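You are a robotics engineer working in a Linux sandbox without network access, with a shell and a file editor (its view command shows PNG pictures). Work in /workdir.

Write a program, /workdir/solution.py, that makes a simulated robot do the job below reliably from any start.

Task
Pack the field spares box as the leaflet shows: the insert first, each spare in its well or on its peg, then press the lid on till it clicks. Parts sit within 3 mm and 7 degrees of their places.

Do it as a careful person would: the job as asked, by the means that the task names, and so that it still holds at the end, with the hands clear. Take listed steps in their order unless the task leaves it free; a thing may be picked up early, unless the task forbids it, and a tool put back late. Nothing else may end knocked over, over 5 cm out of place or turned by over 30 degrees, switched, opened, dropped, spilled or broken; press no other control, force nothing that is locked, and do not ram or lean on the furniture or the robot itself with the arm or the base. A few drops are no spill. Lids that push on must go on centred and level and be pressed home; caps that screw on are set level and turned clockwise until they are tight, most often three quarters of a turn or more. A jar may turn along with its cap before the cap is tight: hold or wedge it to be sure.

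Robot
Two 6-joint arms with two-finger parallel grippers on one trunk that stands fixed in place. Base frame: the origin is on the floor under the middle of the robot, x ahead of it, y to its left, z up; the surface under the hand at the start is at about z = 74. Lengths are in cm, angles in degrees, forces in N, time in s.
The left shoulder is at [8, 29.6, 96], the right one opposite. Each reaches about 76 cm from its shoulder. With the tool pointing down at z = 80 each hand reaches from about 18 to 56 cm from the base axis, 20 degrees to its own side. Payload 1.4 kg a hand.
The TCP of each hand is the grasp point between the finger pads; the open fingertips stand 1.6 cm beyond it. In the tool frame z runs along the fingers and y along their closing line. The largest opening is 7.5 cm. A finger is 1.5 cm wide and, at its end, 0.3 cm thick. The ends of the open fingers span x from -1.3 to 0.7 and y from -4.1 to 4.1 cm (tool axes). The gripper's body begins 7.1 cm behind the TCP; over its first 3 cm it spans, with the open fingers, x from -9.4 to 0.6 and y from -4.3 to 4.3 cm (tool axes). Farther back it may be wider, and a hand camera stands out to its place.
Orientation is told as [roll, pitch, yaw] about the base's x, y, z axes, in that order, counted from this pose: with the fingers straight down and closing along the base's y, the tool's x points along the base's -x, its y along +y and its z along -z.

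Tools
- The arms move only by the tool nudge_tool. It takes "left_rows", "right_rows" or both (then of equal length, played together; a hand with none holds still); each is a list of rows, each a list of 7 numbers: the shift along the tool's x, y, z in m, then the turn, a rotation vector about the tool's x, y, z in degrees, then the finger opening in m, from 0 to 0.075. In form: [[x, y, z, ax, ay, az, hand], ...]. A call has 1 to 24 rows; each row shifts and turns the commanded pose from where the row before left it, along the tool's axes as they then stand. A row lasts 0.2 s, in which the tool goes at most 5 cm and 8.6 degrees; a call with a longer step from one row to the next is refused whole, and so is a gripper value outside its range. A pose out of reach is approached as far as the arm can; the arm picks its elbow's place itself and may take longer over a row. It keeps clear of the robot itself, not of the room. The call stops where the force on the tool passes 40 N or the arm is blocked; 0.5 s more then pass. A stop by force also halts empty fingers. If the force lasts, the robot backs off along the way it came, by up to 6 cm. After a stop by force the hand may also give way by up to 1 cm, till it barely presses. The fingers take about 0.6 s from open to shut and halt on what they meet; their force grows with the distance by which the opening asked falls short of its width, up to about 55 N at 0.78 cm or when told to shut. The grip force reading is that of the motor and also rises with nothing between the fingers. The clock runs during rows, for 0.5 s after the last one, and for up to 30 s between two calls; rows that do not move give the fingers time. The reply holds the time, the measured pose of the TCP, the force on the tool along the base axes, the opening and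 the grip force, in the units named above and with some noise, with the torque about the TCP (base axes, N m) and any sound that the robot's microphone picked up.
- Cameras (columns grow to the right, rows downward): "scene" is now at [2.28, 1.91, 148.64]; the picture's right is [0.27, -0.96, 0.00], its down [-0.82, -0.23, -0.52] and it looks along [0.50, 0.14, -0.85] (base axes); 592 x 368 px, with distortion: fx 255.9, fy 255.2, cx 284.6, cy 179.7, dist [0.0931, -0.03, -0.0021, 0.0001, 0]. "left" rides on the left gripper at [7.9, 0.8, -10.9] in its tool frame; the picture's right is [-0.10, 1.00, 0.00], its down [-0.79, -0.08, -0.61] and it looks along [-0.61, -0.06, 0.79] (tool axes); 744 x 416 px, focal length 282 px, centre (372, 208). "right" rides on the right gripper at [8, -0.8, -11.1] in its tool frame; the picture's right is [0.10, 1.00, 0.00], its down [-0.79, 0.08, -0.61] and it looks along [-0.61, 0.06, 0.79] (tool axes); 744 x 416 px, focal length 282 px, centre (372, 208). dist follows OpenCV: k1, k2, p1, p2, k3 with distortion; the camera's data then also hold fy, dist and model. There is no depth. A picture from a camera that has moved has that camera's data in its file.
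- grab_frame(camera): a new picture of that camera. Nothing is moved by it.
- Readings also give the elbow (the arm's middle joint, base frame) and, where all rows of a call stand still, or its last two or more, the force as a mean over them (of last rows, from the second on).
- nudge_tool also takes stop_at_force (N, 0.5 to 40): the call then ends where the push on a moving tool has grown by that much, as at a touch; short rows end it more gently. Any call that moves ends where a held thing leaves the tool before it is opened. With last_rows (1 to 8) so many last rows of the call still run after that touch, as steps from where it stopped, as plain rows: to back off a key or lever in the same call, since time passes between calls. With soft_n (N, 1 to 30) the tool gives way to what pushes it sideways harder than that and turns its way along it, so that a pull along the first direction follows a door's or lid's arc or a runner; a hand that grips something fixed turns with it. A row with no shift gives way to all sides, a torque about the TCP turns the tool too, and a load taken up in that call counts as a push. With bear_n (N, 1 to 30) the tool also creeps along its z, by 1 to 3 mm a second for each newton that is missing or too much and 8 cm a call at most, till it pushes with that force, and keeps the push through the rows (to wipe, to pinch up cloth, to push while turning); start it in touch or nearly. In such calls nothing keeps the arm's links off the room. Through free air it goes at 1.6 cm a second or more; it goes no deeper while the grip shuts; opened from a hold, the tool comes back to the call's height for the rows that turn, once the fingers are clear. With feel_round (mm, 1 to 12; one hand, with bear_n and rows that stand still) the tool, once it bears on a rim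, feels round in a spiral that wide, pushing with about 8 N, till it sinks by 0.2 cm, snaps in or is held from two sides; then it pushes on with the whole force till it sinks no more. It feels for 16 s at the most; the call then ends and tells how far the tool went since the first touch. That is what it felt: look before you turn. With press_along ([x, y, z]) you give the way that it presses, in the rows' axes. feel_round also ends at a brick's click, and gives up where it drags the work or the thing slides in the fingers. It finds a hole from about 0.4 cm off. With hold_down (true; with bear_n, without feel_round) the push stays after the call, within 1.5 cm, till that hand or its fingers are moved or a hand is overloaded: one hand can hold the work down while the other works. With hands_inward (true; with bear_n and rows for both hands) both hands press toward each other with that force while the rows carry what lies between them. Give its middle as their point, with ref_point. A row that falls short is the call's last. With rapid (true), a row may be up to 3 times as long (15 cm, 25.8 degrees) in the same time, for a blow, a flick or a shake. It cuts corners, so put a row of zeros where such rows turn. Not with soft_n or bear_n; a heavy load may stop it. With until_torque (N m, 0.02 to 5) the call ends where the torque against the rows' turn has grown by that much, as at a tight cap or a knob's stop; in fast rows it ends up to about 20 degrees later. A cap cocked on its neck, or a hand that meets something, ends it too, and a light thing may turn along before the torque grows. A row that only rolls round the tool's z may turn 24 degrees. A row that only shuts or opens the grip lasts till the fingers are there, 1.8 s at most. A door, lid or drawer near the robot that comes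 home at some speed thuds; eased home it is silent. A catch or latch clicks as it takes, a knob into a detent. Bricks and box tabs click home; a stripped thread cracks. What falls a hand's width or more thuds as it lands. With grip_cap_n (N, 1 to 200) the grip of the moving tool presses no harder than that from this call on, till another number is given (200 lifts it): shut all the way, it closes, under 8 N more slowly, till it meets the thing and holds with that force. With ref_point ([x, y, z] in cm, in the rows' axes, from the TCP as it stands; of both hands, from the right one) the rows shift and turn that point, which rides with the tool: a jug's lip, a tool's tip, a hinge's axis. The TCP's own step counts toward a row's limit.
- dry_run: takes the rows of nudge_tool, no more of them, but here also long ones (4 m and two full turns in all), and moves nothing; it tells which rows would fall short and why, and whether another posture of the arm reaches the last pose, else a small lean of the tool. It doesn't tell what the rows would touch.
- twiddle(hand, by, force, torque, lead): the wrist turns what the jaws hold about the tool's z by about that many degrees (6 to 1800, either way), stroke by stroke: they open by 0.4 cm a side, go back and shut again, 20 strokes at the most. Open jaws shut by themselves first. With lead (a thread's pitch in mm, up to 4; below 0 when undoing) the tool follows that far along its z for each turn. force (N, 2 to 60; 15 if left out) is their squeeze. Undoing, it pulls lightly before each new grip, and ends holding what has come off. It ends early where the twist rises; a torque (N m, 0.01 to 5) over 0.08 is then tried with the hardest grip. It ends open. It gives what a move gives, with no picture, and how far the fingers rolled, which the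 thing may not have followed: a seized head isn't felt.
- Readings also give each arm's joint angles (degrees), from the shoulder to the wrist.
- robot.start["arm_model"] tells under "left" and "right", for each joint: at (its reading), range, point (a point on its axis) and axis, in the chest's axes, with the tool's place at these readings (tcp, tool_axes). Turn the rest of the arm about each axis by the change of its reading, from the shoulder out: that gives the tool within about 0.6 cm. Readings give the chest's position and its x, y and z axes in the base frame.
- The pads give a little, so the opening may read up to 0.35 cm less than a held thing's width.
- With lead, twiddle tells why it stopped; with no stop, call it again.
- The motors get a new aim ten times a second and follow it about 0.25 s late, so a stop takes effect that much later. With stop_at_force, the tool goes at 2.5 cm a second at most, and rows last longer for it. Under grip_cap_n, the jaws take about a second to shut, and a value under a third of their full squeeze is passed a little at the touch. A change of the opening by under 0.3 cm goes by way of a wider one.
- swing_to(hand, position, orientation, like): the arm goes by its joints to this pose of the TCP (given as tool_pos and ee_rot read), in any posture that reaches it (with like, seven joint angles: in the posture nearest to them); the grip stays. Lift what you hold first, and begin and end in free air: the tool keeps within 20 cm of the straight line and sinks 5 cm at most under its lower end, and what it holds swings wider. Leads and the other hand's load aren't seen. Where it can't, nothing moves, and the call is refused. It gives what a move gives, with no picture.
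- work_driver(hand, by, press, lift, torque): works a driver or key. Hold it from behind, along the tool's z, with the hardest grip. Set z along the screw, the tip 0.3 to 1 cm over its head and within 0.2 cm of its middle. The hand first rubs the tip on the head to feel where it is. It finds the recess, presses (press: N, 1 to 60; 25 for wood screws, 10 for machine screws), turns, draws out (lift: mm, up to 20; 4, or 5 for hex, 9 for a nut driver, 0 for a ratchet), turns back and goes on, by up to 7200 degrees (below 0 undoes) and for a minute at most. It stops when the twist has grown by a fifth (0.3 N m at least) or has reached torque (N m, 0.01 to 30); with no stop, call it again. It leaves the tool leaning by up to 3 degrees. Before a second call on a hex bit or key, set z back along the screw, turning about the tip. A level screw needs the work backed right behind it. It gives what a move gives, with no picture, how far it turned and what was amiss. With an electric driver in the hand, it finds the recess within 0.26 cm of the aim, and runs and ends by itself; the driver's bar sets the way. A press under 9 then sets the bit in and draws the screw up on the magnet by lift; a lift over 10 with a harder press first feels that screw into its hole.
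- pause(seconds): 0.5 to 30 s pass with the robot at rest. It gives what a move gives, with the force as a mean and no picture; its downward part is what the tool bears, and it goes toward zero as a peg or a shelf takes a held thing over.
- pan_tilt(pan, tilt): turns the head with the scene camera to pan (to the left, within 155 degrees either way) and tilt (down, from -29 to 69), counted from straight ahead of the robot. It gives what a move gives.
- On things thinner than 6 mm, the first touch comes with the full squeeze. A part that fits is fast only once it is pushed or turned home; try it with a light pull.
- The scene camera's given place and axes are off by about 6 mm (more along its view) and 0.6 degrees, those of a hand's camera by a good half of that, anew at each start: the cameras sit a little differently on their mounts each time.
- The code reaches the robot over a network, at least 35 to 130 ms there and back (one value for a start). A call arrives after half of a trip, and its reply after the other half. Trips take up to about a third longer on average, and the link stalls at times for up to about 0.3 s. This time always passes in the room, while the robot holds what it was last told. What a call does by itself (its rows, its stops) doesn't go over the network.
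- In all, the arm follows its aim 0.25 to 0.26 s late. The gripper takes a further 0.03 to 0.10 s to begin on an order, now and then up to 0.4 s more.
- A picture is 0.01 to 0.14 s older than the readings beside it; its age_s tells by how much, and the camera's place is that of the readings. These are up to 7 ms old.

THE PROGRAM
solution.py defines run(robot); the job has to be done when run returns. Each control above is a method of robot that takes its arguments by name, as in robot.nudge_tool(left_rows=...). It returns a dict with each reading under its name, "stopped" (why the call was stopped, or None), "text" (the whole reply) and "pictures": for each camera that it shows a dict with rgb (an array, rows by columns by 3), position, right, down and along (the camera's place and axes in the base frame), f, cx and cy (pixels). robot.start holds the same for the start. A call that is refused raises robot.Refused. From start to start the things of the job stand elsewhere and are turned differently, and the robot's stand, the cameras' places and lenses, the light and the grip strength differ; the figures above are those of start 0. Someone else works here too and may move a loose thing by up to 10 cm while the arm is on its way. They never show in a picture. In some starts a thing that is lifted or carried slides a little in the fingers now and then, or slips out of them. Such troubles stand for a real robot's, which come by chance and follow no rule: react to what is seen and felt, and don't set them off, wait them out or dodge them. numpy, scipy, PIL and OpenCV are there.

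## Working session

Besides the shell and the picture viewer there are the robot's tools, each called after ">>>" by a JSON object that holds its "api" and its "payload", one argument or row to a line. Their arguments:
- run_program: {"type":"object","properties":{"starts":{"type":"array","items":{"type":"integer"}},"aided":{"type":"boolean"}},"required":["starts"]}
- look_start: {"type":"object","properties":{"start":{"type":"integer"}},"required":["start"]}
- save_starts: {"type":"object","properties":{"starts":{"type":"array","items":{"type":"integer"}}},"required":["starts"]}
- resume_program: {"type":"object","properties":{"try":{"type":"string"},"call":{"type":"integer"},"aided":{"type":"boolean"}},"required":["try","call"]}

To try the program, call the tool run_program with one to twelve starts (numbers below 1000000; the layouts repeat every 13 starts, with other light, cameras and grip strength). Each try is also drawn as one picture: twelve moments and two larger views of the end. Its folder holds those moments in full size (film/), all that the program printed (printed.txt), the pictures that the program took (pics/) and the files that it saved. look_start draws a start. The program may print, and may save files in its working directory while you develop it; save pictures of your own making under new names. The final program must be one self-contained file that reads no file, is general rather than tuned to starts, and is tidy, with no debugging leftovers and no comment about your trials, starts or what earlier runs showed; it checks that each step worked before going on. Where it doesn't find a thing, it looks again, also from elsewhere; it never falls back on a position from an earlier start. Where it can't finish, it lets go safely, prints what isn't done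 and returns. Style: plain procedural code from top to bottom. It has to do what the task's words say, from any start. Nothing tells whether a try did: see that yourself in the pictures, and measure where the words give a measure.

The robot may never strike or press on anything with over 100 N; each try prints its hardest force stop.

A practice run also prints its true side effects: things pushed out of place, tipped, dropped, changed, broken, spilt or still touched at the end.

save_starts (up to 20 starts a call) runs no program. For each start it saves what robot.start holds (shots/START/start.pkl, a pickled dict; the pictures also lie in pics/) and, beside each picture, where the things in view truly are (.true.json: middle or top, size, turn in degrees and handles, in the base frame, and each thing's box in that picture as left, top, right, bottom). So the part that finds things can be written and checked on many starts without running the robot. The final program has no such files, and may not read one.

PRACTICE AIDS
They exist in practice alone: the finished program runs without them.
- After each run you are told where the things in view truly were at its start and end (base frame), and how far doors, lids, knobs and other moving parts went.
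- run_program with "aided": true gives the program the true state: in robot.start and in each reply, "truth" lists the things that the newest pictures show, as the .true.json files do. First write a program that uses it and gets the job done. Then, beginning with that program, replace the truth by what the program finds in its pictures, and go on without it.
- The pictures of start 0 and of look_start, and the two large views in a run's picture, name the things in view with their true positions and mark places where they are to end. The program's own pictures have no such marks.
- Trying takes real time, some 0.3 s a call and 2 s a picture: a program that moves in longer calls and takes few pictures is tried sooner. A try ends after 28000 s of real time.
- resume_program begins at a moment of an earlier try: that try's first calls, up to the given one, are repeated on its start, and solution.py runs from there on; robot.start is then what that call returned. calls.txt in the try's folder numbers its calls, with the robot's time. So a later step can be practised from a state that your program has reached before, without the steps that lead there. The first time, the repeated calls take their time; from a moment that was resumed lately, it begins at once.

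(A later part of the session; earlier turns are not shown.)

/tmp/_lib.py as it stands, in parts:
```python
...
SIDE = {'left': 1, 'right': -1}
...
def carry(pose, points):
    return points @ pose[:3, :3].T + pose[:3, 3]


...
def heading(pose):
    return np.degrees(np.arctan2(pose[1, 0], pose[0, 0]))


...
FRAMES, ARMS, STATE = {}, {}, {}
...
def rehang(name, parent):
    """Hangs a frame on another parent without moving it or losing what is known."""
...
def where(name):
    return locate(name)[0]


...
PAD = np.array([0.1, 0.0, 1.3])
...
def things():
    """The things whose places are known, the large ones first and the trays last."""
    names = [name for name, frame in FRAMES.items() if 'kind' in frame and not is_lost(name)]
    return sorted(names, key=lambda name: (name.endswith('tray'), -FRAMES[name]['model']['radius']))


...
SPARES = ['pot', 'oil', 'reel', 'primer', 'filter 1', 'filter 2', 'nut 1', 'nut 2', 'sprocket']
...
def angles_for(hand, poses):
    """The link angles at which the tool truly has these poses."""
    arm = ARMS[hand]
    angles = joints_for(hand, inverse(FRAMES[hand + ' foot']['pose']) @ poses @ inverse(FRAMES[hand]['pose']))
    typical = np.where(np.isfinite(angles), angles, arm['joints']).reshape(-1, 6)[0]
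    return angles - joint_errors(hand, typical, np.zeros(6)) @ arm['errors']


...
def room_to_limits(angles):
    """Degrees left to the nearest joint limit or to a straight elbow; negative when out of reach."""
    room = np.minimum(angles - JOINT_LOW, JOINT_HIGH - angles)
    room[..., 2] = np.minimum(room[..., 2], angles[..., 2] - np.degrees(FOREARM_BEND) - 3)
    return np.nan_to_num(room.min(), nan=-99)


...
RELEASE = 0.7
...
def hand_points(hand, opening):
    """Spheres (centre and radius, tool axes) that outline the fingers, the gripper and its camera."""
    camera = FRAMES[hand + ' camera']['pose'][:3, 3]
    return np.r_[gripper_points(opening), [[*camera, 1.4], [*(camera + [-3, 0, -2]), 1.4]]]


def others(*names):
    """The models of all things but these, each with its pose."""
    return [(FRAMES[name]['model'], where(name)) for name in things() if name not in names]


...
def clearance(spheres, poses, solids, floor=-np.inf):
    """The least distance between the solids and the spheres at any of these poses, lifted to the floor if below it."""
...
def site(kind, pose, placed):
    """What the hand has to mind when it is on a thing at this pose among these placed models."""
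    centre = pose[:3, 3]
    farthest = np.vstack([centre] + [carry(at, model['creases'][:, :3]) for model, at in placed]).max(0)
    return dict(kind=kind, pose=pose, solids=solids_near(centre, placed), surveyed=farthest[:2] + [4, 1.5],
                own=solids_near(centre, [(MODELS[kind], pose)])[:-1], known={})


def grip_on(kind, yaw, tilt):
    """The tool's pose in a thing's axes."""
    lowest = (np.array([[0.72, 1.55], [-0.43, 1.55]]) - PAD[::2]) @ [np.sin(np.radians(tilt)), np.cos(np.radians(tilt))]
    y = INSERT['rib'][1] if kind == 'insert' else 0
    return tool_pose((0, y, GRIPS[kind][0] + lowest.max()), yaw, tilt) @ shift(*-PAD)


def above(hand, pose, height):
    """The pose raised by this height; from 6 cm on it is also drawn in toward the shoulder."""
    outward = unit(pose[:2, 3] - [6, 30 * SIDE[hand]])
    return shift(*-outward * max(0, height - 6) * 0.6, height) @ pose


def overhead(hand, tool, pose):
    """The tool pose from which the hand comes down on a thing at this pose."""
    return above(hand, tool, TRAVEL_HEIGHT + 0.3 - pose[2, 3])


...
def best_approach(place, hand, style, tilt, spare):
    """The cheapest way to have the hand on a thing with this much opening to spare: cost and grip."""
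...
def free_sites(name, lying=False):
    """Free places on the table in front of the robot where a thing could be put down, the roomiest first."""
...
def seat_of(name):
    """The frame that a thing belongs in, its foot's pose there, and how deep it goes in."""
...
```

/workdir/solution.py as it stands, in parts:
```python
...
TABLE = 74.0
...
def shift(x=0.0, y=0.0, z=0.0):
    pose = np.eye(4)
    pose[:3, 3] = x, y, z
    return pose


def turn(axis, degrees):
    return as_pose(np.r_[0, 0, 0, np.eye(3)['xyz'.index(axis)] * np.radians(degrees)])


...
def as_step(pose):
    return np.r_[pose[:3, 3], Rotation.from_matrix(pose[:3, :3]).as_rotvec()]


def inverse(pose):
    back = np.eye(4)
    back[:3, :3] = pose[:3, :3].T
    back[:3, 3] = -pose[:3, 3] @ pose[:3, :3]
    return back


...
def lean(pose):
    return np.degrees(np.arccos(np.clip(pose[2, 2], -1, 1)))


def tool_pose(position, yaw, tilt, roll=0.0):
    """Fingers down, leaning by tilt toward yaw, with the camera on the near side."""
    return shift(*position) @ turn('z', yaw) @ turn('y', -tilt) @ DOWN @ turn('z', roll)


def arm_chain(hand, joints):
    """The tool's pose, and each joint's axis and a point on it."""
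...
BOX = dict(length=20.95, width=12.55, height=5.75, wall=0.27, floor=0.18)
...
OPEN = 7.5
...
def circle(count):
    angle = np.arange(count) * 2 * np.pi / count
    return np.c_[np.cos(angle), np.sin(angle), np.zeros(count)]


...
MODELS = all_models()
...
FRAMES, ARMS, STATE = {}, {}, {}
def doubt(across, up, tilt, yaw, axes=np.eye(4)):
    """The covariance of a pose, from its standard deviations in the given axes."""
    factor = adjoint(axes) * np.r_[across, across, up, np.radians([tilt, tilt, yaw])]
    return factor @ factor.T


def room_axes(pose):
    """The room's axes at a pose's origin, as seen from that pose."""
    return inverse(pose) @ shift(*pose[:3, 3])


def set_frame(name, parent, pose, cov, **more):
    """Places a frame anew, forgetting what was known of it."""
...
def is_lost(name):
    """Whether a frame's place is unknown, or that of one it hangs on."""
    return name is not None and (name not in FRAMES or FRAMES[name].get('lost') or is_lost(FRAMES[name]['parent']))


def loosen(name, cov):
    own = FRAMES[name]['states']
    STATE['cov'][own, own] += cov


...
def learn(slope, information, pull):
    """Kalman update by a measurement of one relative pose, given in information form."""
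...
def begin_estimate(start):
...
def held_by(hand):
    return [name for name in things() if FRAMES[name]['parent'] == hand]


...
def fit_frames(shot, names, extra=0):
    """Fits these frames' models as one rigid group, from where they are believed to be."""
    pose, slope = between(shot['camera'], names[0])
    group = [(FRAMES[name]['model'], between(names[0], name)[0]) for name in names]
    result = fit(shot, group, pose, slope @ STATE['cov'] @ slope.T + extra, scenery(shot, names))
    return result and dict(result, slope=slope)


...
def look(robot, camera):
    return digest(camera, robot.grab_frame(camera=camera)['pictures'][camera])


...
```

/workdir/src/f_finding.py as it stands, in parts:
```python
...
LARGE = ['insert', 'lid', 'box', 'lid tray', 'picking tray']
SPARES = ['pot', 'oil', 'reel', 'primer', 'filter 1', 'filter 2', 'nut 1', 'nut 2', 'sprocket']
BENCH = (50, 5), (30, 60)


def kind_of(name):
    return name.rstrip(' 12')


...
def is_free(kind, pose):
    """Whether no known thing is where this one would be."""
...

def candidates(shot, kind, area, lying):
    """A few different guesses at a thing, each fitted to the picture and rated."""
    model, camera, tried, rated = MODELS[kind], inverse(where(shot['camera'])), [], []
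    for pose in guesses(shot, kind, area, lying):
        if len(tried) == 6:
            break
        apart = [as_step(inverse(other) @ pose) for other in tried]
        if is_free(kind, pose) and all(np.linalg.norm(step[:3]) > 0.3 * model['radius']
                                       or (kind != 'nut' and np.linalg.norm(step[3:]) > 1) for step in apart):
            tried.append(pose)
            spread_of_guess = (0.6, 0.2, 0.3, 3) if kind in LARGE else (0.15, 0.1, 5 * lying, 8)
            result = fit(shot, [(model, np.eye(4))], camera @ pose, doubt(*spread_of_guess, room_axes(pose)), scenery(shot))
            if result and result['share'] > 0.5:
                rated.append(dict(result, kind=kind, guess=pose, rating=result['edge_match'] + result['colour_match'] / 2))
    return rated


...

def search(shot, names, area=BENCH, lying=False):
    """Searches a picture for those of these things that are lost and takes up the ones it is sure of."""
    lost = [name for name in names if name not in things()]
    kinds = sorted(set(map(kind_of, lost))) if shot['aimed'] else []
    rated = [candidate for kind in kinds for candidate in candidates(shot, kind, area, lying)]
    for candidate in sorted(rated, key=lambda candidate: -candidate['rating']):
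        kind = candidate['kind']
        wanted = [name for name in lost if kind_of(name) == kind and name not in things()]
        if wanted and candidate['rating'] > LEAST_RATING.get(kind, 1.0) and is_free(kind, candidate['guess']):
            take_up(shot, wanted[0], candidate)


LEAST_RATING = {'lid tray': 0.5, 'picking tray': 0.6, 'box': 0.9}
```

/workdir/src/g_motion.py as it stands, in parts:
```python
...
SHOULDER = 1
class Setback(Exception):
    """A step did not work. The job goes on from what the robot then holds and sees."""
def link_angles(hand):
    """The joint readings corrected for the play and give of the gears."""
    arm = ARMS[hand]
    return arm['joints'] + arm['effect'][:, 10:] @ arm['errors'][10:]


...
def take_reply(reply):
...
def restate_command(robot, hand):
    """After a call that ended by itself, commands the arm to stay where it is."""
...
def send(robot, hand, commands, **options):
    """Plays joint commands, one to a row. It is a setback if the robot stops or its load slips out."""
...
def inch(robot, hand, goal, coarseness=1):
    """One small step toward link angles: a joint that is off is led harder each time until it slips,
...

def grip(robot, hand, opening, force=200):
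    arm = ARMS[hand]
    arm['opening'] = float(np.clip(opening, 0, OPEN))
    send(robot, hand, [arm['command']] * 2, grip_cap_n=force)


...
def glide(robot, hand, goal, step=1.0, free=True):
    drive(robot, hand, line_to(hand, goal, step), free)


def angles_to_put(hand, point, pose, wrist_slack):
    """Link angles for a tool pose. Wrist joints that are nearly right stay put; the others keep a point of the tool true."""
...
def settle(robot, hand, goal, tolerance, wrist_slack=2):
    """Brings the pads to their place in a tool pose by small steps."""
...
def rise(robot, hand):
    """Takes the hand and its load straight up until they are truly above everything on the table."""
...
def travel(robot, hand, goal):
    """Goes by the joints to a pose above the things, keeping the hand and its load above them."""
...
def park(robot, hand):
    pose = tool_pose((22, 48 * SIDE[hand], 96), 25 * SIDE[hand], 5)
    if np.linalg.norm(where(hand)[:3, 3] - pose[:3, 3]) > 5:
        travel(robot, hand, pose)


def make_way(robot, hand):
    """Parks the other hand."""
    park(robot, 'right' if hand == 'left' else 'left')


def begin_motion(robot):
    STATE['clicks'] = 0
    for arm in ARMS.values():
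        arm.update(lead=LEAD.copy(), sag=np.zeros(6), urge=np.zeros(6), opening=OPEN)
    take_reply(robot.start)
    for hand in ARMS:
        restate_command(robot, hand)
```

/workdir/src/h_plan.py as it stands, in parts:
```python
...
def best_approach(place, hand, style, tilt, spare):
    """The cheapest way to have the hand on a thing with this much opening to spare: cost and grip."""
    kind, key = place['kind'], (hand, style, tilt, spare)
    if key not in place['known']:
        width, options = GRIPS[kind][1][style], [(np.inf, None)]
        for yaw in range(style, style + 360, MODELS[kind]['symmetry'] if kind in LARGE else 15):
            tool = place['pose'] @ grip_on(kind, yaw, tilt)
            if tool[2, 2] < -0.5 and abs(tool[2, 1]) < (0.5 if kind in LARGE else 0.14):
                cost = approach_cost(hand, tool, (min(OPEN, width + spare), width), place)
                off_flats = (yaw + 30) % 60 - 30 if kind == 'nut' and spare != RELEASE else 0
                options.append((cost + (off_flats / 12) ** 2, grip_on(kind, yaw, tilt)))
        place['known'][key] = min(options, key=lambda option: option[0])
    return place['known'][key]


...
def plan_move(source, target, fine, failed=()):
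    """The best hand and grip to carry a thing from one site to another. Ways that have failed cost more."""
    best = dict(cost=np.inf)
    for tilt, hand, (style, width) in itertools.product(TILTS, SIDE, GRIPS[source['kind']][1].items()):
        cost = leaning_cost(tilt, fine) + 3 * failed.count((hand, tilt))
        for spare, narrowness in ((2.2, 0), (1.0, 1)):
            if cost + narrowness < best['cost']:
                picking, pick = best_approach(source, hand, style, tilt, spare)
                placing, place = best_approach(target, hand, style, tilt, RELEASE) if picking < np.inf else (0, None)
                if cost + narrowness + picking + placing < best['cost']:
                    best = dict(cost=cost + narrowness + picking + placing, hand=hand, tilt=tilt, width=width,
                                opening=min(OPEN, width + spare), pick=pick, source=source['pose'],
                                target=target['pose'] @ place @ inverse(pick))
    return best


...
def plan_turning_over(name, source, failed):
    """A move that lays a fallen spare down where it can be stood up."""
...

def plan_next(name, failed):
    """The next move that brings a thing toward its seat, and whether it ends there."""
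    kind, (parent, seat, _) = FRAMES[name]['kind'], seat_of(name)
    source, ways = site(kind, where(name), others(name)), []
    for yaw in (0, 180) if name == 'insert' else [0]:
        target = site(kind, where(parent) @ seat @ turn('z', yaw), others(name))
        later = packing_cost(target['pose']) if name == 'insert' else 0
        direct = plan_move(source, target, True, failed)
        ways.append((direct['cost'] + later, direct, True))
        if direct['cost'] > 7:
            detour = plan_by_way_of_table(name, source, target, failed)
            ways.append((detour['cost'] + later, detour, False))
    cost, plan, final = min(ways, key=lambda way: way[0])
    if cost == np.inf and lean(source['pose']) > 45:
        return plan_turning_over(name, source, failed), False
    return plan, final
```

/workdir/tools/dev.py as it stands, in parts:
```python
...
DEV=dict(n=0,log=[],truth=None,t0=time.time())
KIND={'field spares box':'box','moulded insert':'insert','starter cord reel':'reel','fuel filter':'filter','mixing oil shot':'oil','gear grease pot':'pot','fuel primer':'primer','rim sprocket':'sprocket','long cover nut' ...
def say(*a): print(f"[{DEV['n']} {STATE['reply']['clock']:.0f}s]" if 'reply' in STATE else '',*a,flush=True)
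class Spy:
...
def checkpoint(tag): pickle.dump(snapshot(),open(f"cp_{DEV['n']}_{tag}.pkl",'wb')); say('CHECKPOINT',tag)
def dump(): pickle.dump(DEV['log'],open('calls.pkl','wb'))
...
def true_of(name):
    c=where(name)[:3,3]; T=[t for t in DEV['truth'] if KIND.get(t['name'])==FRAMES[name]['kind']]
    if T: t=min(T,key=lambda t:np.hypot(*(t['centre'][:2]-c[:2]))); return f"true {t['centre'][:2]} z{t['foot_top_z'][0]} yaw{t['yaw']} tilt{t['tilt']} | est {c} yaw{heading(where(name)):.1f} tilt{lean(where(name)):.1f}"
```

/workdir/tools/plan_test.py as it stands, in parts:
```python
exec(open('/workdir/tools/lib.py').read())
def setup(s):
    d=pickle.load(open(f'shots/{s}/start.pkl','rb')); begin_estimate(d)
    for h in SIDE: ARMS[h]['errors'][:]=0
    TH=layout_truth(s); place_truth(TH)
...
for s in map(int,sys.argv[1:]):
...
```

View /workdir/start0/pics/000_scene.png

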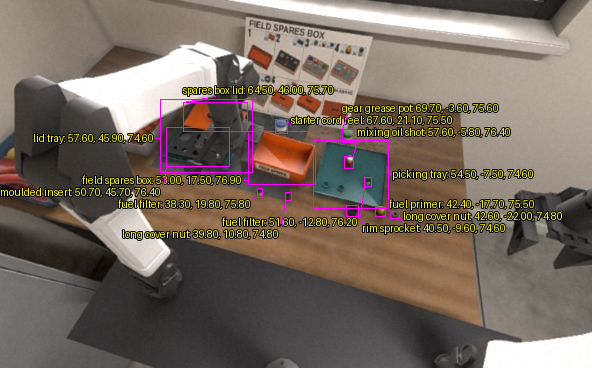

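```bash
cd /workdir && export OMP_NUM_THREADS=1 OPENBLAS_NUM_THREADS=1 && cat > /tmp/t1.py <<'E'
import sys
sys.argv=sys.argv[:1]
exec(open('/workdir/tools/plan_test.py').read())
setup(1)
for n in things(): print(n,where(n)[:3,3],round(heading(where(n))))
n=[n for n in things() if n.startswith('nut') and where(n)[0,3]>69][0]
for keep in (['box','picking tray','lid tray','lid'],):
  pl=site('nut',where(n),[(FRAMES[k]['model'],where(k)) for k in keep])
  for hand in SIDE:
    for tilt in (42,45,47,49,51,53,55,58):
        out=[]
        for yaw in range(-60,61,5):
            tool=pl['pose']@grip_on('nut',yaw-heading(pl['pose']),tilt)
            ang=angles_for(hand,np.array([tool,above(hand,tool,3),overhead(hand,tool,pl['pose'])])); room=room_to_limits(ang)
            if room>-3: out.append(f"{yaw}:{room:.0f}/{clearance(hand_points(hand,2.7),[tool],pl['solids']):.1f}")
        print(hand,tilt,*out)
E
python /tmp/t1.py; ls shots/1/pics runs | head -40
```

```text
box [54.1 15.2 74. ] 177
lid [64.9 44.5 74.4] -90
insert [51.  44.5 74.4] -90
reel [45.6 26.3 74. ] 80
pot [ 62.9 -10.3  74.4] 8
oil [ 53.3 -23.3  74. ] -173
filter 1 [38.9 26.3 74. ] 1
filter 2 [ 41.9 -15.3  74. ] -98
primer [54.1 -9.2 74.4] -64
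sprocket [40.6  1.8 74. ] 12
nut 1 [33.6 -5.4 74. ] 55
nut 2 [70.6  2.7 74. ] -105
lid tray [58.  44.5 74. ] -90
picking tray [54.5 -7.5 74. ] -90
left 42
left 45
left 47
left 49
left 51 -30:7/0.2 -25:10/-0.9 -20:9/-1.1 -15:6/0.1
left 53 -40:8/0.4 -35:14/0.3 -30:18/0.3 -25:19/-0.9 -20:19/-1.1 -15:17/-0.1 -10:14/-0.1 -5:6/-0.1
left 55 -45:10/0.1 -40:17/0.3 -35:22/0.2 -30:24/0.2 -25:25/-0.8 -20:25/-1.1 -15:24/-0.0 -10:21/-0.3 -5:17/-0.3 0:7/-0.9
left 58 -50:12/-0.5 -45:21/-0.5 -40:26/-0.5 -35:29/-0.5 -30:31/-0.5 -25:32/-0.8 -20:32/-1.1 -15:31/-0.5 -10:29/-0.6 -5:25/-0.5 0:20/-1.3 5:10/-0.9
right 42
right 45
right 47
right 49
right 51
right 53
right 55
right 58 20:2/-0.8 25:6/-0.8 30:6/-0.8 35:-1/-0.8
runs:
002_start1
003_start1
004_start1
005_start1
005_start5
006_start1
006_start5
007_start5
008_start1
009_start1
010_start0
010_start10
010_start11
010_start12
010_start14
010_start2
010_start3
010_start4
010_start6
010_start7
010_start8
010_start9
011_start12
011_start4
012_start4
013_start12
013_start4
014_start12
014_start4
015_start12
015_start4

shots/1/pics:
000_left.json
000_left.png
000_left.true.json
000_right.json
000_right.png
000_right.true.json
```

```bash
cd /workdir && export OMP_NUM_THREADS=1 OPENBLAS_NUM_THREADS=1 && cat > /tmp/t1.py <<'E'
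import sys
sys.argv=sys.argv[:1]
exec(open('/workdir/tools/plan_test.py').read())
setup(1)
n='nut 2'
for m in ['insert',*SPARES[:7]]:
    par,seat,_=seat_of(m); FRAMES[m]['pose']=where(par)@seat; rehang(m,par)
pl=site('nut',where(n),others(n))
for tilt in (51,53,55):
    for spare in (2.2,1.0): print(tilt,spare,best_approach(pl,'left',0,tilt,spare)[0])
    for yaw in (-45,-40,-35,-30,-15):
        tool=pl['pose']@grip_on('nut',yaw-heading(pl['pose']),tilt); sp=hand_points('left',2.65)
        print('  ',yaw,[round(float(clearance(sp,[above('left',tool,h)],pl['solids'],carry(tool,PAD)[2]+.2)),2) for h in (0,1.2,3)],clearance(sp,[tool],pl['own']),clearance(sp,[tool],pl['solids']))
for s in free_sites(n): print(s['pose'][:2,3],[round(float(best_approach(s,'left',0,t,RELEASE)[0]),1) for t in (51,53,55)])
E
python /tmp/t1.py
```

```text
51 2.2 inf
51 1.0 inf
   -45 [-2.07, -1.24, 0.56] 0.4254283905029297 -2.065822148323059
   -40 [-2.16, -1.24, 0.56] 0.37773895263671875 -2.1568511962890624
   -35 [-1.48, -1.24, 0.56] 0.3580951690673828 -1.481298828125
   -30 [-0.55, -0.44, 0.33] 0.4091510772705078 -0.5468505859374999
   -15 [-0.52, 0.13, 0.13] 0.5049972534179688 -0.5231460571289062
53 2.2 inf
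53 1.0 inf
   -45 [-2.03, -1.46, 0.06] 0.4142169952392578 -2.0269325017929076
   -40 [-2.24, -1.46, 0.06] 0.36487579345703125 -2.2393898010253905
   -35 [-1.45, -1.45, 0.06] 0.3657646179199219 -1.449671173095703
   -30 [-1.05, -0.82, 0.06] 0.398834228515625 -1.05185546875
   -15 [-0.08, -0.19, 0.12] 0.5049991607666016 -0.07833099365234375
55 2.2 inf
55 1.0 inf
   -45 [-2.0, -1.97, -0.45] 0.40289306640625 -2.0030369400978087
   -40 [-2.05, -1.97, -0.45] 0.3518829345703125 -2.0510467529296874
   -35 [-1.56, -1.43, -0.45] 0.3735065460205078 -1.5589508056640624
   -30 [-1.56, -0.71, -0.42] 0.38150787353515625 -1.5589508056640624
   -15 [-0.0, -0.49, 0.12] 0.5049972534179688 -3.814697265625e-06
[38. -5.] [0.0, 0.0, 4.1]
[33.  0.] [0.0, 0.0, 4.1]
[33. -5.] [0.0, 0.0, 4.1]
[33.  5.] [0.0, 0.0, 4.1]
[ 38. -10.] [0.0, 0.0, 4.1]
[ 33. -10.] [0.0, 0.0, 4.1]
[28. -5.] [0.0, 0.0, 4.1]
[38. 10.] [0.0, 0.0, 4.1]
[28.  0.] [0.0, 0.0, 4.1]
[ 28. -10.] [0.0, 0.0, 4.1]
[ 38. -15.] [0.0, 0.0, 4.1]
[33. 10.] [0.0, 0.0, 4.1]
[ 33. -15.] [0.0, 0.0, 4.1]
[ 28. -15.] [0.0, 0.0, 4.1]
[28.  5.] [0.0, 0.0, 4.1]
[ 33. -20.] [0.0, 0.0, 4.1]
[ 28. -20.] [0.0, 0.0, 4.1]
[28. 10.] [0.1, 0.1, 4.2]
[38. 15.] [0.0, 0.0, 4.1]
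[33. 15.] [0.1, 0.1, 4.2]
[28. 15.] [0.2, 0.3, 4.4]
[38. 20.] [0.0, 0.0, 4.1]
[33. 20.] [0.1, 0.2, 4.3]
[ 38. -20.] [0.0, 0.0, 4.1]
```

```bash
cd /workdir && grep -n "'nut'" tools/src_v1/*.py | head -8
python3 - <<'E'
import re
p='src/h_plan.py'; s=open(p).read()
s=s.replace("off_flats = (yaw + 30) % 60 - 30 if","off_flats = yaw % 60 - 30 if")
s=s.replace("best = dict(cost=cost + narrowness + picking + placing, hand=hand, tilt=tilt, width=width,","best = dict(cost=cost + narrowness + picking + placing, hand=hand, tilt=tilt, style=style, width=width,")
s=s.replace('''def plan_next(name, failed):
    """The next move that brings a thing toward its seat, and whether it ends there."""''','''def plan_next(name, failed):
    """The next move that brings a thing toward its seat. Its goal is given in the frame it will rest in."""''')
s=s.replace("ways.append((direct['cost'] + later, direct, True))","ways.append((direct['cost'] + later, direct, parent))")
s=s.replace("ways.append((detour['cost'] + later, detour, False))","ways.append((detour['cost'] + later, detour, None))")
s=s[:s.index("    cost, plan, final = min(ways")]+'''    cost, plan, parent = min(ways, key=lambda way: way[0])
    if cost == np.inf and lean(source['pose']) > 45:
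        plan, parent = plan_turning_over(name, source, failed), None
    if plan['cost'] == np.inf:
        raise Setback('no hand can get at it')
    return dict(plan, parent=parent, goal=inverse(where(parent)) @ plan['target'])


def plan_putting_aside(name, plan):
    """The plan for a thing that is already in the hand, changed so that it ends on a free place."""
    kind, ways = FRAMES[name]['kind'], []
    stops = free_sites(name)[:10] + free_sites(name, lying=True)[:10 * (plan['tilt'] == 90)]
    back = site(kind, plan['source'], others(name))
    for rank, stop in enumerate([back] + stops if name in LARGE and is_free(kind, back['pose']) else stops + [back]):
        cost, place = best_approach(stop, plan['hand'], plan['style'], plan['tilt'], RELEASE)
        if cost < np.inf:
            ways.append((cost + rank / 2, stop['pose'] @ place @ inverse(plan['pick'])))
    return dict(plan, parent=None, goal=min(ways, key=lambda way: way[0])[1] if ways else plan['source'])
'''
open(p,'w').write(s)
p='src/f_finding.py'; s=open(p).read()
s=s[:s.index("def search(")]+'''def search(shot, names, area=BENCH, lying=False, leniency=0.0):
    """Searches a picture for those of these things that are lost and takes up the ones it is sure of."""
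    lost = [name for name in names if is_lost(name)]
    kinds = sorted(set(map(kind_of, lost))) if shot['aimed'] else []
    rated = [candidate for kind in kinds for candidate in candidates(shot, kind, area, lying)]
    for candidate in sorted(rated, key=lambda candidate: -candidate['rating']):
        kind = candidate['kind']
        wanted = [name for name in lost if kind_of(name) == kind and is_lost(name)]
        if wanted and candidate['rating'] > LEAST_RATING.get(kind, 1.0) - leniency and is_free(kind, candidate['guess']):
            take_up(shot, wanted[0], candidate)
'''
s=s.replace("BENCH = (50, 5), (30, 60)\n","BENCH = (50, 5), (30, 60)\nLEAST_RATING = {'picking tray': 0.6, 'box': 0.9, 'nut': 1.15}\n")
s=s.replace("rating=result['edge_match'] + result['colour_match'] / 2))","rating=rating(result)))")
s=s.replace('''def candidates(shot''','''def rating(result):
    return result['edge_match'] + result['colour_match'] / 2 if result else 0


def candidates(shot''')
open(p,'w').write(s)
p='src/g_motion.py'; s=open(p).read()
s=s.replace('''def grip(robot, hand, opening''','''def ease(robot, hand):
    """Commands the joints to stay where they are, so that the hand presses on nothing."""
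    arm = ARMS[hand]
    arm['urge'] = np.zeros(6)
    send(robot, hand, [link_angles(hand) + arm['lead'].mean(0) + arm['sag']])


def grip(robot, hand, opening''')
open(p,'w').write(s)
E
cat > src/j_handle.py <<'E'


# ---------------------------------------------------------------- picking and placing

HOVER = 0.45
# Where the foot is tried, from the middle of its seat, when it does not go in at once.
SEARCH_OFFSETS = np.r_[np.zeros((2, 3)), 0.08 * circle(4), 0.15 * circle(6)[[0, 3, 1, 4, 2, 5]]]
JOINT_STIFFNESS = np.radians([8000, 8000, 8000, 1000, 1000, 1000])


def lose(name):
    """Marks a thing's place as unknown; its frame keeps the place where it last was."""
    rehang(name, None)
    FRAMES[name]['lost'] = True


def aim_grip(robot, name, plan):
    """Looks at the thing to be picked and gives the tool's pose for the grip."""
    if look(robot, plan['hand'])['status'].get(name) == 'missing':
        lose(name)
        raise Setback('it is not where it was')
    moved = as_step(inverse(plan['source']) @ where(name))
    if np.linalg.norm(moved[:3]) > 1.2 or np.linalg.norm(moved[3:]) > 0.3:
        raise Setback('it stands otherwise than it seemed to')
    return where(name) @ plan['pick']


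def check_hold(robot, name, hand):
    """Looks at a thing in the hand; gives what else the picture shows."""
    for _ in range(2):
        status = look(robot, hand)['status']
        if status.get(name) == 'seen':
            return status
    raise Setback('it is not in the fingers as it should be')


def pick_up(robot, name, plan):
    hand, kind = plan['hand'], FRAMES[name]['kind']
    make_way(robot, hand)
    ARMS[hand]['opening'] = plan['opening']
    travel(robot, hand, overhead(hand, plan['source'] @ plan['pick'], plan['source']))
    top = carry(where(name), MODELS[kind]['creases'][:, :3])[:, 2].max()
    over_top = top + 1.6 - carry(where(name) @ plan['pick'], PAD)[2]
    for height, tolerance in ((over_top, 0.3), (0, 0.2)):
        goal = above(hand, aim_grip(robot, name, plan), height)
        glide(robot, hand, goal)
        settle(robot, hand, goal, tolerance)
    settle(robot, hand, aim_grip(robot, name, plan), 0.1)
    note('grasp', name, plan)  # DEV
    grip(robot, hand, 0, 200 if name in LARGE else 25)
    note('gripped', name, plan)  # DEV
    if abs(ARMS[hand]['width'] + 0.1 - plan['width']) > 0.4:
        grip(robot, hand, plan['opening'])
        lose(name)
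        raise Setback('the fingers did not close on it')
    loosen(name, doubt(0.1, 0.02, 1.5, 12 if kind == 'nut' else 2))
    rehang(name, hand)
    rise(robot, hand)
    check_hold(robot, name, hand)
    note('lifted', name, plan)  # DEV


def goal_of(name, plan):
    """The pose in which a held thing is to rest. A spare may be turned about its own axis as it sits in the fingers."""
    twist = 0 if name in LARGE else heading(plan['pick'] @ FRAMES[name]['pose'])
    return where(plan['parent']) @ plan['goal'] @ turn('z', twist)


def tool_for(name, plan):
    return goal_of(name, plan) @ inverse(FRAMES[name]['pose'])


def height_left(name, plan):
    return where(name)[2, 3] - goal_of(name, plan)[2, 3]


def watch(robot, name, plan):
    """Looks at a held thing and at its seat."""
    if check_hold(robot, name, plan['hand']).get(plan['parent'], 'seen') != 'seen':
        raise Setback(f"the {plan['parent']} is not where it was")


def bring_over(robot, name, plan, heights):
    """Carries a held thing over its goal and comes down to each of these heights in turn."""
    hand = plan['hand']
    travel(robot, hand, overhead(hand, tool_for(name, plan), goal_of(name, plan)))
    for height in heights:
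        watch(robot, name, plan)
        goal = above(hand, tool_for(name, plan), height)
        glide(robot, hand, goal)
        settle(robot, hand, goal, 0.3)


def shoulder_way(hand, point):
    """How far a point that rides with the tool goes for each degree of the shoulder."""
    _, axes, points = arm_chain(hand, link_angles(hand))
    return np.radians(np.cross(axes[SHOULDER], point - points[SHOULDER]))


def misalignment(name, plan, mouth):
    """How far a held thing's rim would miss a pose if the shoulder alone lowered it there."""
    foot = where(name)[:3, 3]
    way = shoulder_way(plan['hand'], foot)
    miss = foot + way / way[2] * (mouth[2, 3] - foot[2]) - mouth[:3, 3]
    twist = as_step(inverse(mouth) @ where(name))[5] * FRAMES[name]['model']['radius'] * (name in LARGE)
    return np.hypot(np.linalg.norm(miss), twist)


def line_up(robot, name, plan, lift):
    """Holds a thing just over the mouth of its seat, so that lowering the shoulder alone takes it in."""
    hand, large = plan['hand'], name in LARGE
    watch(robot, name, plan)
    for _ in range(4):
        mouth, in_hand = lift @ goal_of(name, plan), FRAMES[name]['pose']
        way = shoulder_way(hand, mouth[:3, 3])
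        tool = shift(*way / way[2] * HOVER) @ mouth @ inverse(in_hand)
        for _ in range(30):
            angles, now = angles_to_put(hand, in_hand[:3, 3], tool, 0.25 if large else 1.5), link_angles(hand)
            if abs((angles - now)[SHOULDER] * way[2]) < 0.2:
                angles[SHOULDER] = now[SHOULDER]
            if not inch(robot, hand, angles):
                break
        note('inched', name, plan, lift)  # DEV
        watch(robot, name, plan)
        note('lined', name, plan, lift)  # DEV
        if misalignment(name, plan, lift @ goal_of(name, plan)) < (0.07 if large else 0.05):
            return


def dip(robot, name, plan, height):
    """Lowers a held thing by the shoulder alone to a height above its goal, or until it bears on something."""
    arm = ARMS[plan['hand']]
    sticking = arm['lead'][1, SHOULDER] + arm['sag'][SHOULDER]
    for _ in range(15):
        command, angle = arm['command'].copy(), link_angles(plan['hand'])[SHOULDER]
        if height_left(name, plan) < height or command[SHOULDER] - angle > sticking + 1.2:
            return
        command[SHOULDER] = max(command[SHOULDER] + 0.25, angle + sticking - 0.3)
        send(robot, plan['hand'], [command])


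def unsettle_box():
    """Contact may have shifted the box, and the insert in it."""
    loosen('box', doubt(0.15, 0, 0, 0.6))
    if FRAMES['insert']['parent'] == 'box':
        loosen('insert', doubt(0.05, 0, 0, 0.2))


def let_go(robot, hand, opening):
    ARMS[hand]['sag'] = np.zeros(6)
    ease(robot, hand)
    grip(robot, hand, opening)
    for name in held_by(hand):
        rehang(name, None)
    rise(robot, hand)


def confirm_rest(robot, name, plan, pose, cov):
    """Lets go of a thing and sees whether it stays at this pose."""
    let_go(robot, plan['hand'], plan['width'] + (RELEASE if plan['parent'] and name in SPARES else 2))
    set_frame(name, plan['parent'], inverse(where(plan['parent'])) @ pose, cov)
    if plan['parent']:
        unsettle_box()
    status = look(robot, plan['hand'])['status'].get(name)
    note('rests', name, plan)  # DEV
    if status == 'missing':
        lose(name)
        raise Setback('it did not stay where it was put')


def set_down(robot, name, plan):
    """Stands a held thing on the table."""
    bring_over(robot, name, plan, [0.8])
    dip(robot, name, plan, -0.15)
    pose = shift(*where(name)[:2, 3] - plan['goal'][:2, 3]) @ goal_of(name, plan)
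    confirm_rest(robot, name, plan, pose, doubt(0.2, 0.03, 0.1, 5, room_axes(pose)))


def push_down(robot, name, plan, depth):
    """Takes a thing that has entered its seat down to the floor of it."""
    hand = plan['hand']
    glide(robot, hand, shift(z=-height_left(name, plan) - 0.1) @ where(hand), 0.5, free=False)
    dip(robot, name, plan, 0)
    unsettle_box()
    watch(robot, name, plan)
    note('pushed', name, plan)  # DEV
    return height_left(name, plan) < 0.35


def press_home(robot, name, plan, depth):
    """Presses the lid straight down, harder and harder, until it clicks."""
    hand, clicks = plan['hand'], STATE['clicks']
    arm, start = ARMS[hand], link_angles(hand)
    _, axes, points = arm_chain(hand, start)
    give = np.einsum('ij,ij->i', axes, np.cross(carry(where(hand), PAD) - points, [0, 0, -1])) / JOINT_STIFFNESS
    for force in range(4, 37, 4):
        send(robot, hand, [start + arm['lead'].mean(0) + (force + step) * give for step in (-2, 0, 0)])
        note('press', name, plan)  # DEV
        if STATE['clicks'] > clicks:
            break
    send(robot, hand, [link_angles(hand) + arm['lead'].mean(0) + force * share * give for share in (0.6, 0.3, 0)])
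    unsettle_box()
    watch(robot, name, plan)
    note('pressed', name, plan)  # DEV
    return STATE['clicks'] > clicks and height_left(name, plan) < 0.2


def put_in(robot, name, plan):
    """Puts a held thing into its seat."""
    hand, depth = plan['hand'], seat_of(name)[2]
    over_rim = where('box')[2, 3] + BOX['height'] + 0.8 - goal_of(name, plan)[2, 3]
    bring_over(robot, name, plan, [over_rim, depth + 0.9] if name in SPARES else [depth + 1.2])
    for offset in SEARCH_OFFSETS:
        line_up(robot, name, plan, shift(*offset[:2], depth))
        checkpoint('hover')  # DEV
        dip(robot, name, plan, depth - 0.3)
        note('dipped', name, plan, shift(z=depth))  # DEV
        if height_left(name, plan) < depth - 0.2 and (press_home if name == 'lid' else push_down)(robot, name, plan, depth):
            cov = doubt(0.06, 0.05, 0.2, 0.4) if name in LARGE else doubt(0.04, 0.05, 1, 8)
            return confirm_rest(robot, name, plan, goal_of(name, plan), cov)
        glide(robot, hand, shift(z=depth + 0.8 - height_left(name, plan)) @ where(hand), 0.5, free=False)
        unsettle_box()
    raise Setback('it would not go into its place')
E
cat > src/k_job.py <<'E'


# ---------------------------------------------------------------- the job

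ORDER = ['insert', *SPARES, 'lid']
FIRST_VIEWS = [(38, -15), (58, -15), (58, 18), (38, 18)]
MORE_VIEWS = [(28, 25), (48, 32), (66, 25), (66, 4), (48, 4), (28, 4), (28, -10), (28, -25), (48, -30), (66, -22), (66, -6)]
AROUND = np.array([(0, 0), (7, 0), (-7, 0), (0, 9), (0, -9)])


def is_packed(name):
    return not is_lost(name) and FRAMES[name]['parent'] == seat_of(name)[0]


def view(robot, spot):
    """Looks at a spot of the bench with the nearer hand's camera."""
    hand = 'left' if spot[1] > 0 else 'right'
    spot = np.clip(spot, (26, -50), (68, 55))
    azimuth = np.degrees(np.arctan2(spot[1] - 30 * SIDE[hand], spot[0] - 6))
    poses = [tool_pose((*spot, TABLE), azimuth, tilt) @ shift(1.4, 0, -17) for tilt in range(8, 50, 8)]
    make_way(robot, hand)
    ARMS[hand]['opening'] = OPEN
    travel(robot, hand, next((pose for pose in poses if room_to_limits(angles_for(hand, pose)) > 5), poses[-1]))
    return look(robot, hand)


def overview(robot, pan=12, tilt=56):
    """Looks at the whole bench with the hands out of the way."""
    for hand in SIDE:
        park(robot, hand)
    take_reply(robot.pan_tilt(pan=pan, tilt=tilt))
    return look(robot, 'scene')


def find_large_things(robot):
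    for pan, tilt in ((12, 56), (22, 52), (2, 60)):
        if any(map(is_lost, ('insert', 'lid', 'box'))):
            shot = overview(robot, pan, tilt)
            for name in ('insert', 'lid', 'box', 'picking tray'):
                search(shot, [name])
    if is_lost('lid tray') and not is_lost('insert') and not is_lost('lid'):
        middle = (where('insert')[:2, 3] + where('lid')[:2, 3]) / 2
        set_frame('lid tray', None, shift(*middle, TABLE) @ turn('z', heading(where('insert'))), doubt(0.5, 0.02, 0.1, 2),
                  model=MODELS['lid tray'], kind='lid tray')


def find_moved_box(shot):
    """Finds the box, with what is in it, within a hand's width of where it was."""
    names, wide = ['box'] + [name for name in ORDER if is_packed(name)], doubt(5, 0.02, 0.1, 15)
    best = max((fit_frames(shot, names, wide) for _ in range(8)), key=rating)
    if rating(best) > max(0.75, rating(fit_frames(shot, names)) + 0.1):
        loosen('box', wide)
        learn(best['slope'], best['information'], best['pull'])


def find_in_seat(shot, name):
    """Sees whether a lost spare sits in its seat after all."""
    if name in FRAMES and is_lost(name) and is_packed('insert'):
        last = FRAMES[name]['pose']
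        set_frame(name, 'insert', seat_of(name)[1], doubt(0.04, 0.05, 1, 20), lost=False)
        if rating(fit_frames(shot, [name])) < LEAST_RATING.get(kind_of(name), 1.0):
            FRAMES[name].update(parent=None, pose=last, lost=True)


def find(robot, names):
    """Looks from one place after another until these things are known, first around where they last were."""
    for leniency in (0, 0.12):
        find_large_things(robot)
        near = [where(name)[:2, 3] + step for name in names if name in FRAMES and is_lost(name) for step in AROUND]
        for spot in near + (MORE_VIEWS + FIRST_VIEWS):
            if not any(map(is_lost, names)):
                return
            shot = view(robot, spot)
            for name in SPARES:
                find_in_seat(shot, name)
            search(shot, [name for name in LARGE if name != 'lid tray'])
            for lying in (False, True):
                search(shot, SPARES, (spot, (15, 25)), lying, leniency)
        for name in SPARES:
            if any(map(is_lost, names)) and not is_lost(name) and not is_packed(name):
                lose(name)


def survey(robot):
    find_large_things(robot)
    for spot in FIRST_VIEWS:
        search(view(robot, spot), SPARES)
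    find(robot, ['box', *ORDER])


def check_contents(robot):
    """Sees the insert and every spare in its seat before the lid goes on."""
    unseen = ORDER[:-1]
    for step in AROUND:
        status = view(robot, where('box')[:2, 3] + step)['status']
        unseen = [name for name in unseen if status.get(name) != 'seen']
        if not unseen:
            return
    for name in set(unseen) & set(SPARES):
        lose(name)
    raise Setback('not seen in its seat: ' + ', '.join(unseen))


def empty_hands(robot, plan):
    """After a setback: takes the hands up, sees where the box now is and puts down what is still held."""
    for hand, arm in ARMS.items():
        restate_command(robot, hand)
        if arm['opening'] > 0 or arm['width'] < 0.4 or not held_by(hand):
            for name in held_by(hand):
                lose(name)
            let_go(robot, hand, max(arm['opening'], arm['width'] + RELEASE))
    if not is_lost('box'):
        find_moved_box(overview(robot))
    for name in held_by('left') + held_by('right'):
        set_down(robot, name, plan_putting_aside(name, plan))


def pack(robot):
    """Packs the things in the leaflet's order, going back to any that is no longer in its seat."""
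    failed, plan, troubled = {name: [] for name in ORDER}, None, False
    for _ in range(80):
        name = next((name for name in ORDER if not is_packed(name)), None)
        if name is None or len(failed[name]) > 7:
            return
        try:
            if troubled:
                empty_hands(robot, plan)
            plan, troubled = None, False
            find(robot, ['box', name])
            if is_lost('box') or is_lost(name):
                return
            if name == 'lid':
                check_contents(robot)
            if not is_packed(name):
                plan = plan_next(name, failed[name])
                note('plan', name, plan)  # DEV
                pick_up(robot, name, plan)
                checkpoint('held')  # DEV
                (put_in if plan['parent'] else set_down)(robot, name, plan)
                checkpoint('done')  # DEV
        except (Setback, robot.Refused) as trouble:
            print(f'Setback with the {name}: {trouble}')
            failed[name].append(plan and (plan['hand'], plan['tilt']))
            troubled = True


def run(robot):
    begin_estimate(robot.start)
    begin_motion(robot)
    survey(robot)
    checkpoint('surveyed')  # DEV
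    pack(robot)
    for hand in SIDE:
        park(robot, hand)
    left_over = [name for name in ORDER if not is_packed(name)]
    print('Not packed: ' + ', '.join(left_over) if left_over else 'The box is packed and its lid is on.')
E
cat >> tools/dev.py <<'E'
def note(tag,name,plan,lift=None):
    h=plan['hand']; deg=[10,10,10,57.3,57.3,57.3]; R=STATE['reply']
    if tag=='plan': say('=====',name,h,plan['tilt'],plan['style'],f"cost {plan['cost']:.1f} open {plan['opening']:.1f}",plan['source'][:3,3],'->',plan['parent'],plan['target'][:3,3])
    elif tag=='grasp': say(tag,as_step(inverse(where(name)@plan['pick'])@where(h))*deg,true_of(name))
    elif tag=='gripped': say(tag,ARMS[h]['width'],plan['width'],R[h+'_gripper_force'])
    elif tag=='lifted': say(tag,as_step(plan['pick']@FRAMES[name]['pose'])*deg,'sag',ARMS[h]['sag'],true_of(name))
    elif tag=='rests': say(tag,as_step(inverse(plan['goal'])@FRAMES[name]['pose'])*deg,true_of(name))
    else:
        g=(np.eye(4) if lift is None else lift)@goal_of(name,plan); o=as_step(where(name)@inverse(g)); o[:3]=where(name)[:3,3]-g[:3,3]
        say(tag,f'miss {misalignment(name,plan,g)*10:.2f}' if lift is not None else '',o*deg,'lag',ARMS[h]['command']-link_angles(h),*(['F',R[h+'_wrist_force']] if tag[:2] in('di','pr','pu') else []),true_of(name) if tag in('pushed','pressed') else '')
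_take_up=take_up
def take_up(shot,name,c):
    _take_up(shot,name,c); say('FOUND',name,f"{c['rating']:.2f}",true_of(name) if DEV['truth'] else where(name)[:3,3])
_run=run
def main(robot): _run(robot)
def run(robot):
    try: DEV['truth']=robot.start.get('truth'); main(Spy(robot))
    finally: dump()
E
python3 - <<'E'
p='/workdir/tools/dev.py'; s=open(p).read()
s=s.replace("T=[t for t in DEV['truth'] if KIND.get(t['name'])==FRAMES[name]['kind']]","T=[t for t in DEV['truth'] or [] if KIND.get(t['name'],t['name'])==FRAMES[name]['kind']]")
s=s.replace("""tilt{lean(where(name)):.1f}"\n""","""tilt{lean(where(name)):.1f}"\n    return f"est {c} yaw{heading(where(name)):.1f} tilt{lean(where(name)):.1f}"\n""")
open(p,'w').write(s)
E
cat > ex11.py <<'E'
def main(robot):
    begin_estimate(robot.start); begin_motion(robot); survey(robot); checkpoint('surveyed')
    for name in ['lid']:
        plan=plan_next(name,[]); note('plan',name,plan); pick_up(robot,name,plan); checkpoint('held'); put_in(robot,name,plan); checkpoint('done')
E
tools/mk.sh tools/dev.py ex11.py; python3 -m pyflakes solution.py 2>/dev/null | head
```

```text
tools/src_v1/b_models.py:17:    ('nut', 4.0, -3.4, 0.39), ('nut', 7.8, -3.4, 0.39), ('sprocket', 2.6, 3.4, 0.72)]
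tools/src_v1/b_models.py:18:ON_PEG = ('nut', 'sprocket')
tools/src_v1/e_seeing.py:29:    least = 0.3 if kind == 'nut' else 0.42
tools/src_v1/h_plan.py:7:         'filter': (1.45, {0: 1.5}), 'nut': (0.45, {0: 1.63}), 'sprocket': (0.4, {0: 3.3}),
1830 solution.py
```

>>> {"api": "run_program", "payload": {
  "starts": [0],
  "aided": true
}}

```text
start 0: the program crashed; ended at 156 s after 121 calls; force stops 0; side effects: spares lid is still touched; picture: runs/016_start0/film.png
truly, at the start (base frame, cm): field spares box middle [53.0, 17.5, 76.9], turned 85.0 degrees; moulded insert middle [50.7, 45.7, 76.4], turned -88.0 degrees; starter cord reel middle [67.6, 21.1, 75.5], turned 146.0 degrees; fuel filter middle [38.3, 19.8, 75.8], turned -47.0 degrees; fuel filter middle [51.6, -12.8, 76.2], turned -25.0 degrees; mixing oil shot middle [57.6, -5.8, 76.4], turned -89.0 degrees; gear grease pot middle [69.7, -3.6, 75.6], turned -95.0 degrees; fuel primer middle [42.4, -17.7, 75.5], turned 64.0 degrees; rim sprocket middle [40.5, -9.6, 74.6], turned 123.0 degrees; long cover nut middle [39.8, 10.8, 74.8], turned 114.0 degrees; long cover nut middle [42.6, -22.0, 74.8], turned -168.0 degrees; spares box lid middle [64.5, 46.0, 75.7], turned -88.0 degrees; lid tray middle [57.6, 45.9, 74.6], turned -88.0 degrees; picking tray middle [54.5, -7.5, 74.6], turned -90.0 degrees
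truly, at the end (base frame, cm): field spares box middle [53.1, 17.6, 76.9], turned 85.0 degrees; moulded insert middle [50.7, 45.7, 76.4], turned -88.0 degrees; starter cord reel middle [67.6, 21.1, 75.5], turned 146.0 degrees; fuel filter middle [38.3, 19.8, 75.8], turned -47.0 degrees; fuel filter middle [51.6, -12.8, 76.2], turned -25.0 degrees; mixing oil shot middle [57.6, -5.8, 76.4], turned -89.0 degrees; gear grease pot middle [69.7, -3.6, 75.6], turned -95.0 degrees; fuel primer middle [42.4, -17.7, 75.5], turned 64.0 degrees; rim sprocket middle [40.5, -9.6, 74.6], turned 123.0 degrees; long cover nut middle [39.8, 10.8, 74.8], turned 114.0 degrees; long cover nut middle [42.6, -22.0, 74.8], turned -168.0 degrees; spares box lid middle [53.1, 17.6, 80.6], turned -95.0 degrees; picking tray middle [54.5, -7.5, 74.6], turned -90.0 degrees; field spares leaflet middle [83.0, 18.0, 87.3], turned -90.0 degrees; lid tray middle [57.6, 45.9, 74.6], turned -88.0 degrees
.98  0.26  0.75 -0.18] lag [ 0.23  2.89 -0.29  0.23  0.29  0.25] F [-3.3, 1.5, 5.0] 
[114 147s] press  [-0.77 -1.88  3.34  0.19  0.71 -0.2 ] lag [-0.06  1.09  0.93  1.64 -0.31 -0.08] F [0.7, 0.6, 3.8] 
[115 149s] press  [-0.84 -2.16  2.98  0.13  0.72 -0.22] lag [-0.08  2.39  1.81  3.68 -0.51 -0.04] F [-0.4, 0.8, 4.8] 
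[116 150s] press  [-0.91 -2.63  2.72 -0.01  0.75 -0.33] lag [-0.07  3.7   2.69  5.73 -0.58  0.06] F [1.5, -0.4, 9.7] 
[117 151s] press  [-1.19 -1.74  2.04 -0.07  0.85 -0.21] lag [ 0.05  4.99  3.52  7.73 -0.77  0.09] F [1.8, 0.4, 15.1] 
[118 152s] press  [-2.42 -3.12  1.32 -0.05  1.01 -0.33] lag [-0.15  6.29  4.35  9.65 -1.04  0.07] F [1.0, -0.5, 18.3] 
[119 153s] press  [-3.79 -1.82 -1.4  -0.05  1.3  -0.25] lag [-0.01  7.45  4.94 11.83 -1.2   0.14] F [1.8, 1.1, 19.8] 
[120 153s] TEXT stopped in row 3 (left hand): the arm was blocked; the commanded pose is now the measured one ['stops so far: 1', 'stopped in row 3 (left hand): the arm was blocked; the commanded pose is now the measured one']
Traceback (most recent call last):
  File "solution.py", line 1825, in run
    try: DEV['truth']=robot.start.get('truth'); main(Spy(robot))
                                                ~~~~^^^^^^^^^^^^
  File "solution.py", line 1830, in main
    plan=plan_next(name,[]); note('plan',name,plan); pick_up(robot,name,plan); checkpoint('held'); put_in(robot,name,plan); checkpoint('done')
                                                                                                   ~~~~~~^^^^^^^^^^^^^^^^^
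  File "solution.py", line 1604, in put_in
    if height_left(name, plan) < depth - 0.2 and (press_home if name == 'lid' else push_down)(robot, name, plan, depth):
                                                 ~~~~~~~~~~~~~~~~~~~~~~~~~~~~~~~~~~~~~~~~~~~~^^^^^^^^^^^^^^^^^^^^^^^^^^
  File "solution.py", line 1583, in press_home
    send(robot, hand, [start + arm['lead'].mean(0) + (force + step) * give for step in (-2, 0, 0)])
    ~~~~^^^^^^^^^^^^^^^^^^^^^^^^^^^^^^^^^^^^^^^^^^^^^^^^^^^^^^^^^^^^^^^^^^^^^^^^^^^^^^^^^^^^^^^^^^^
  File "solution.py", line 1004, in send
    raise Setback(reply['stopped'] or 'a pose was out of reach')
<run_path>.Setback: stopped in row 3 (left hand): the arm was blocked; the commanded pose is now the measured one
```

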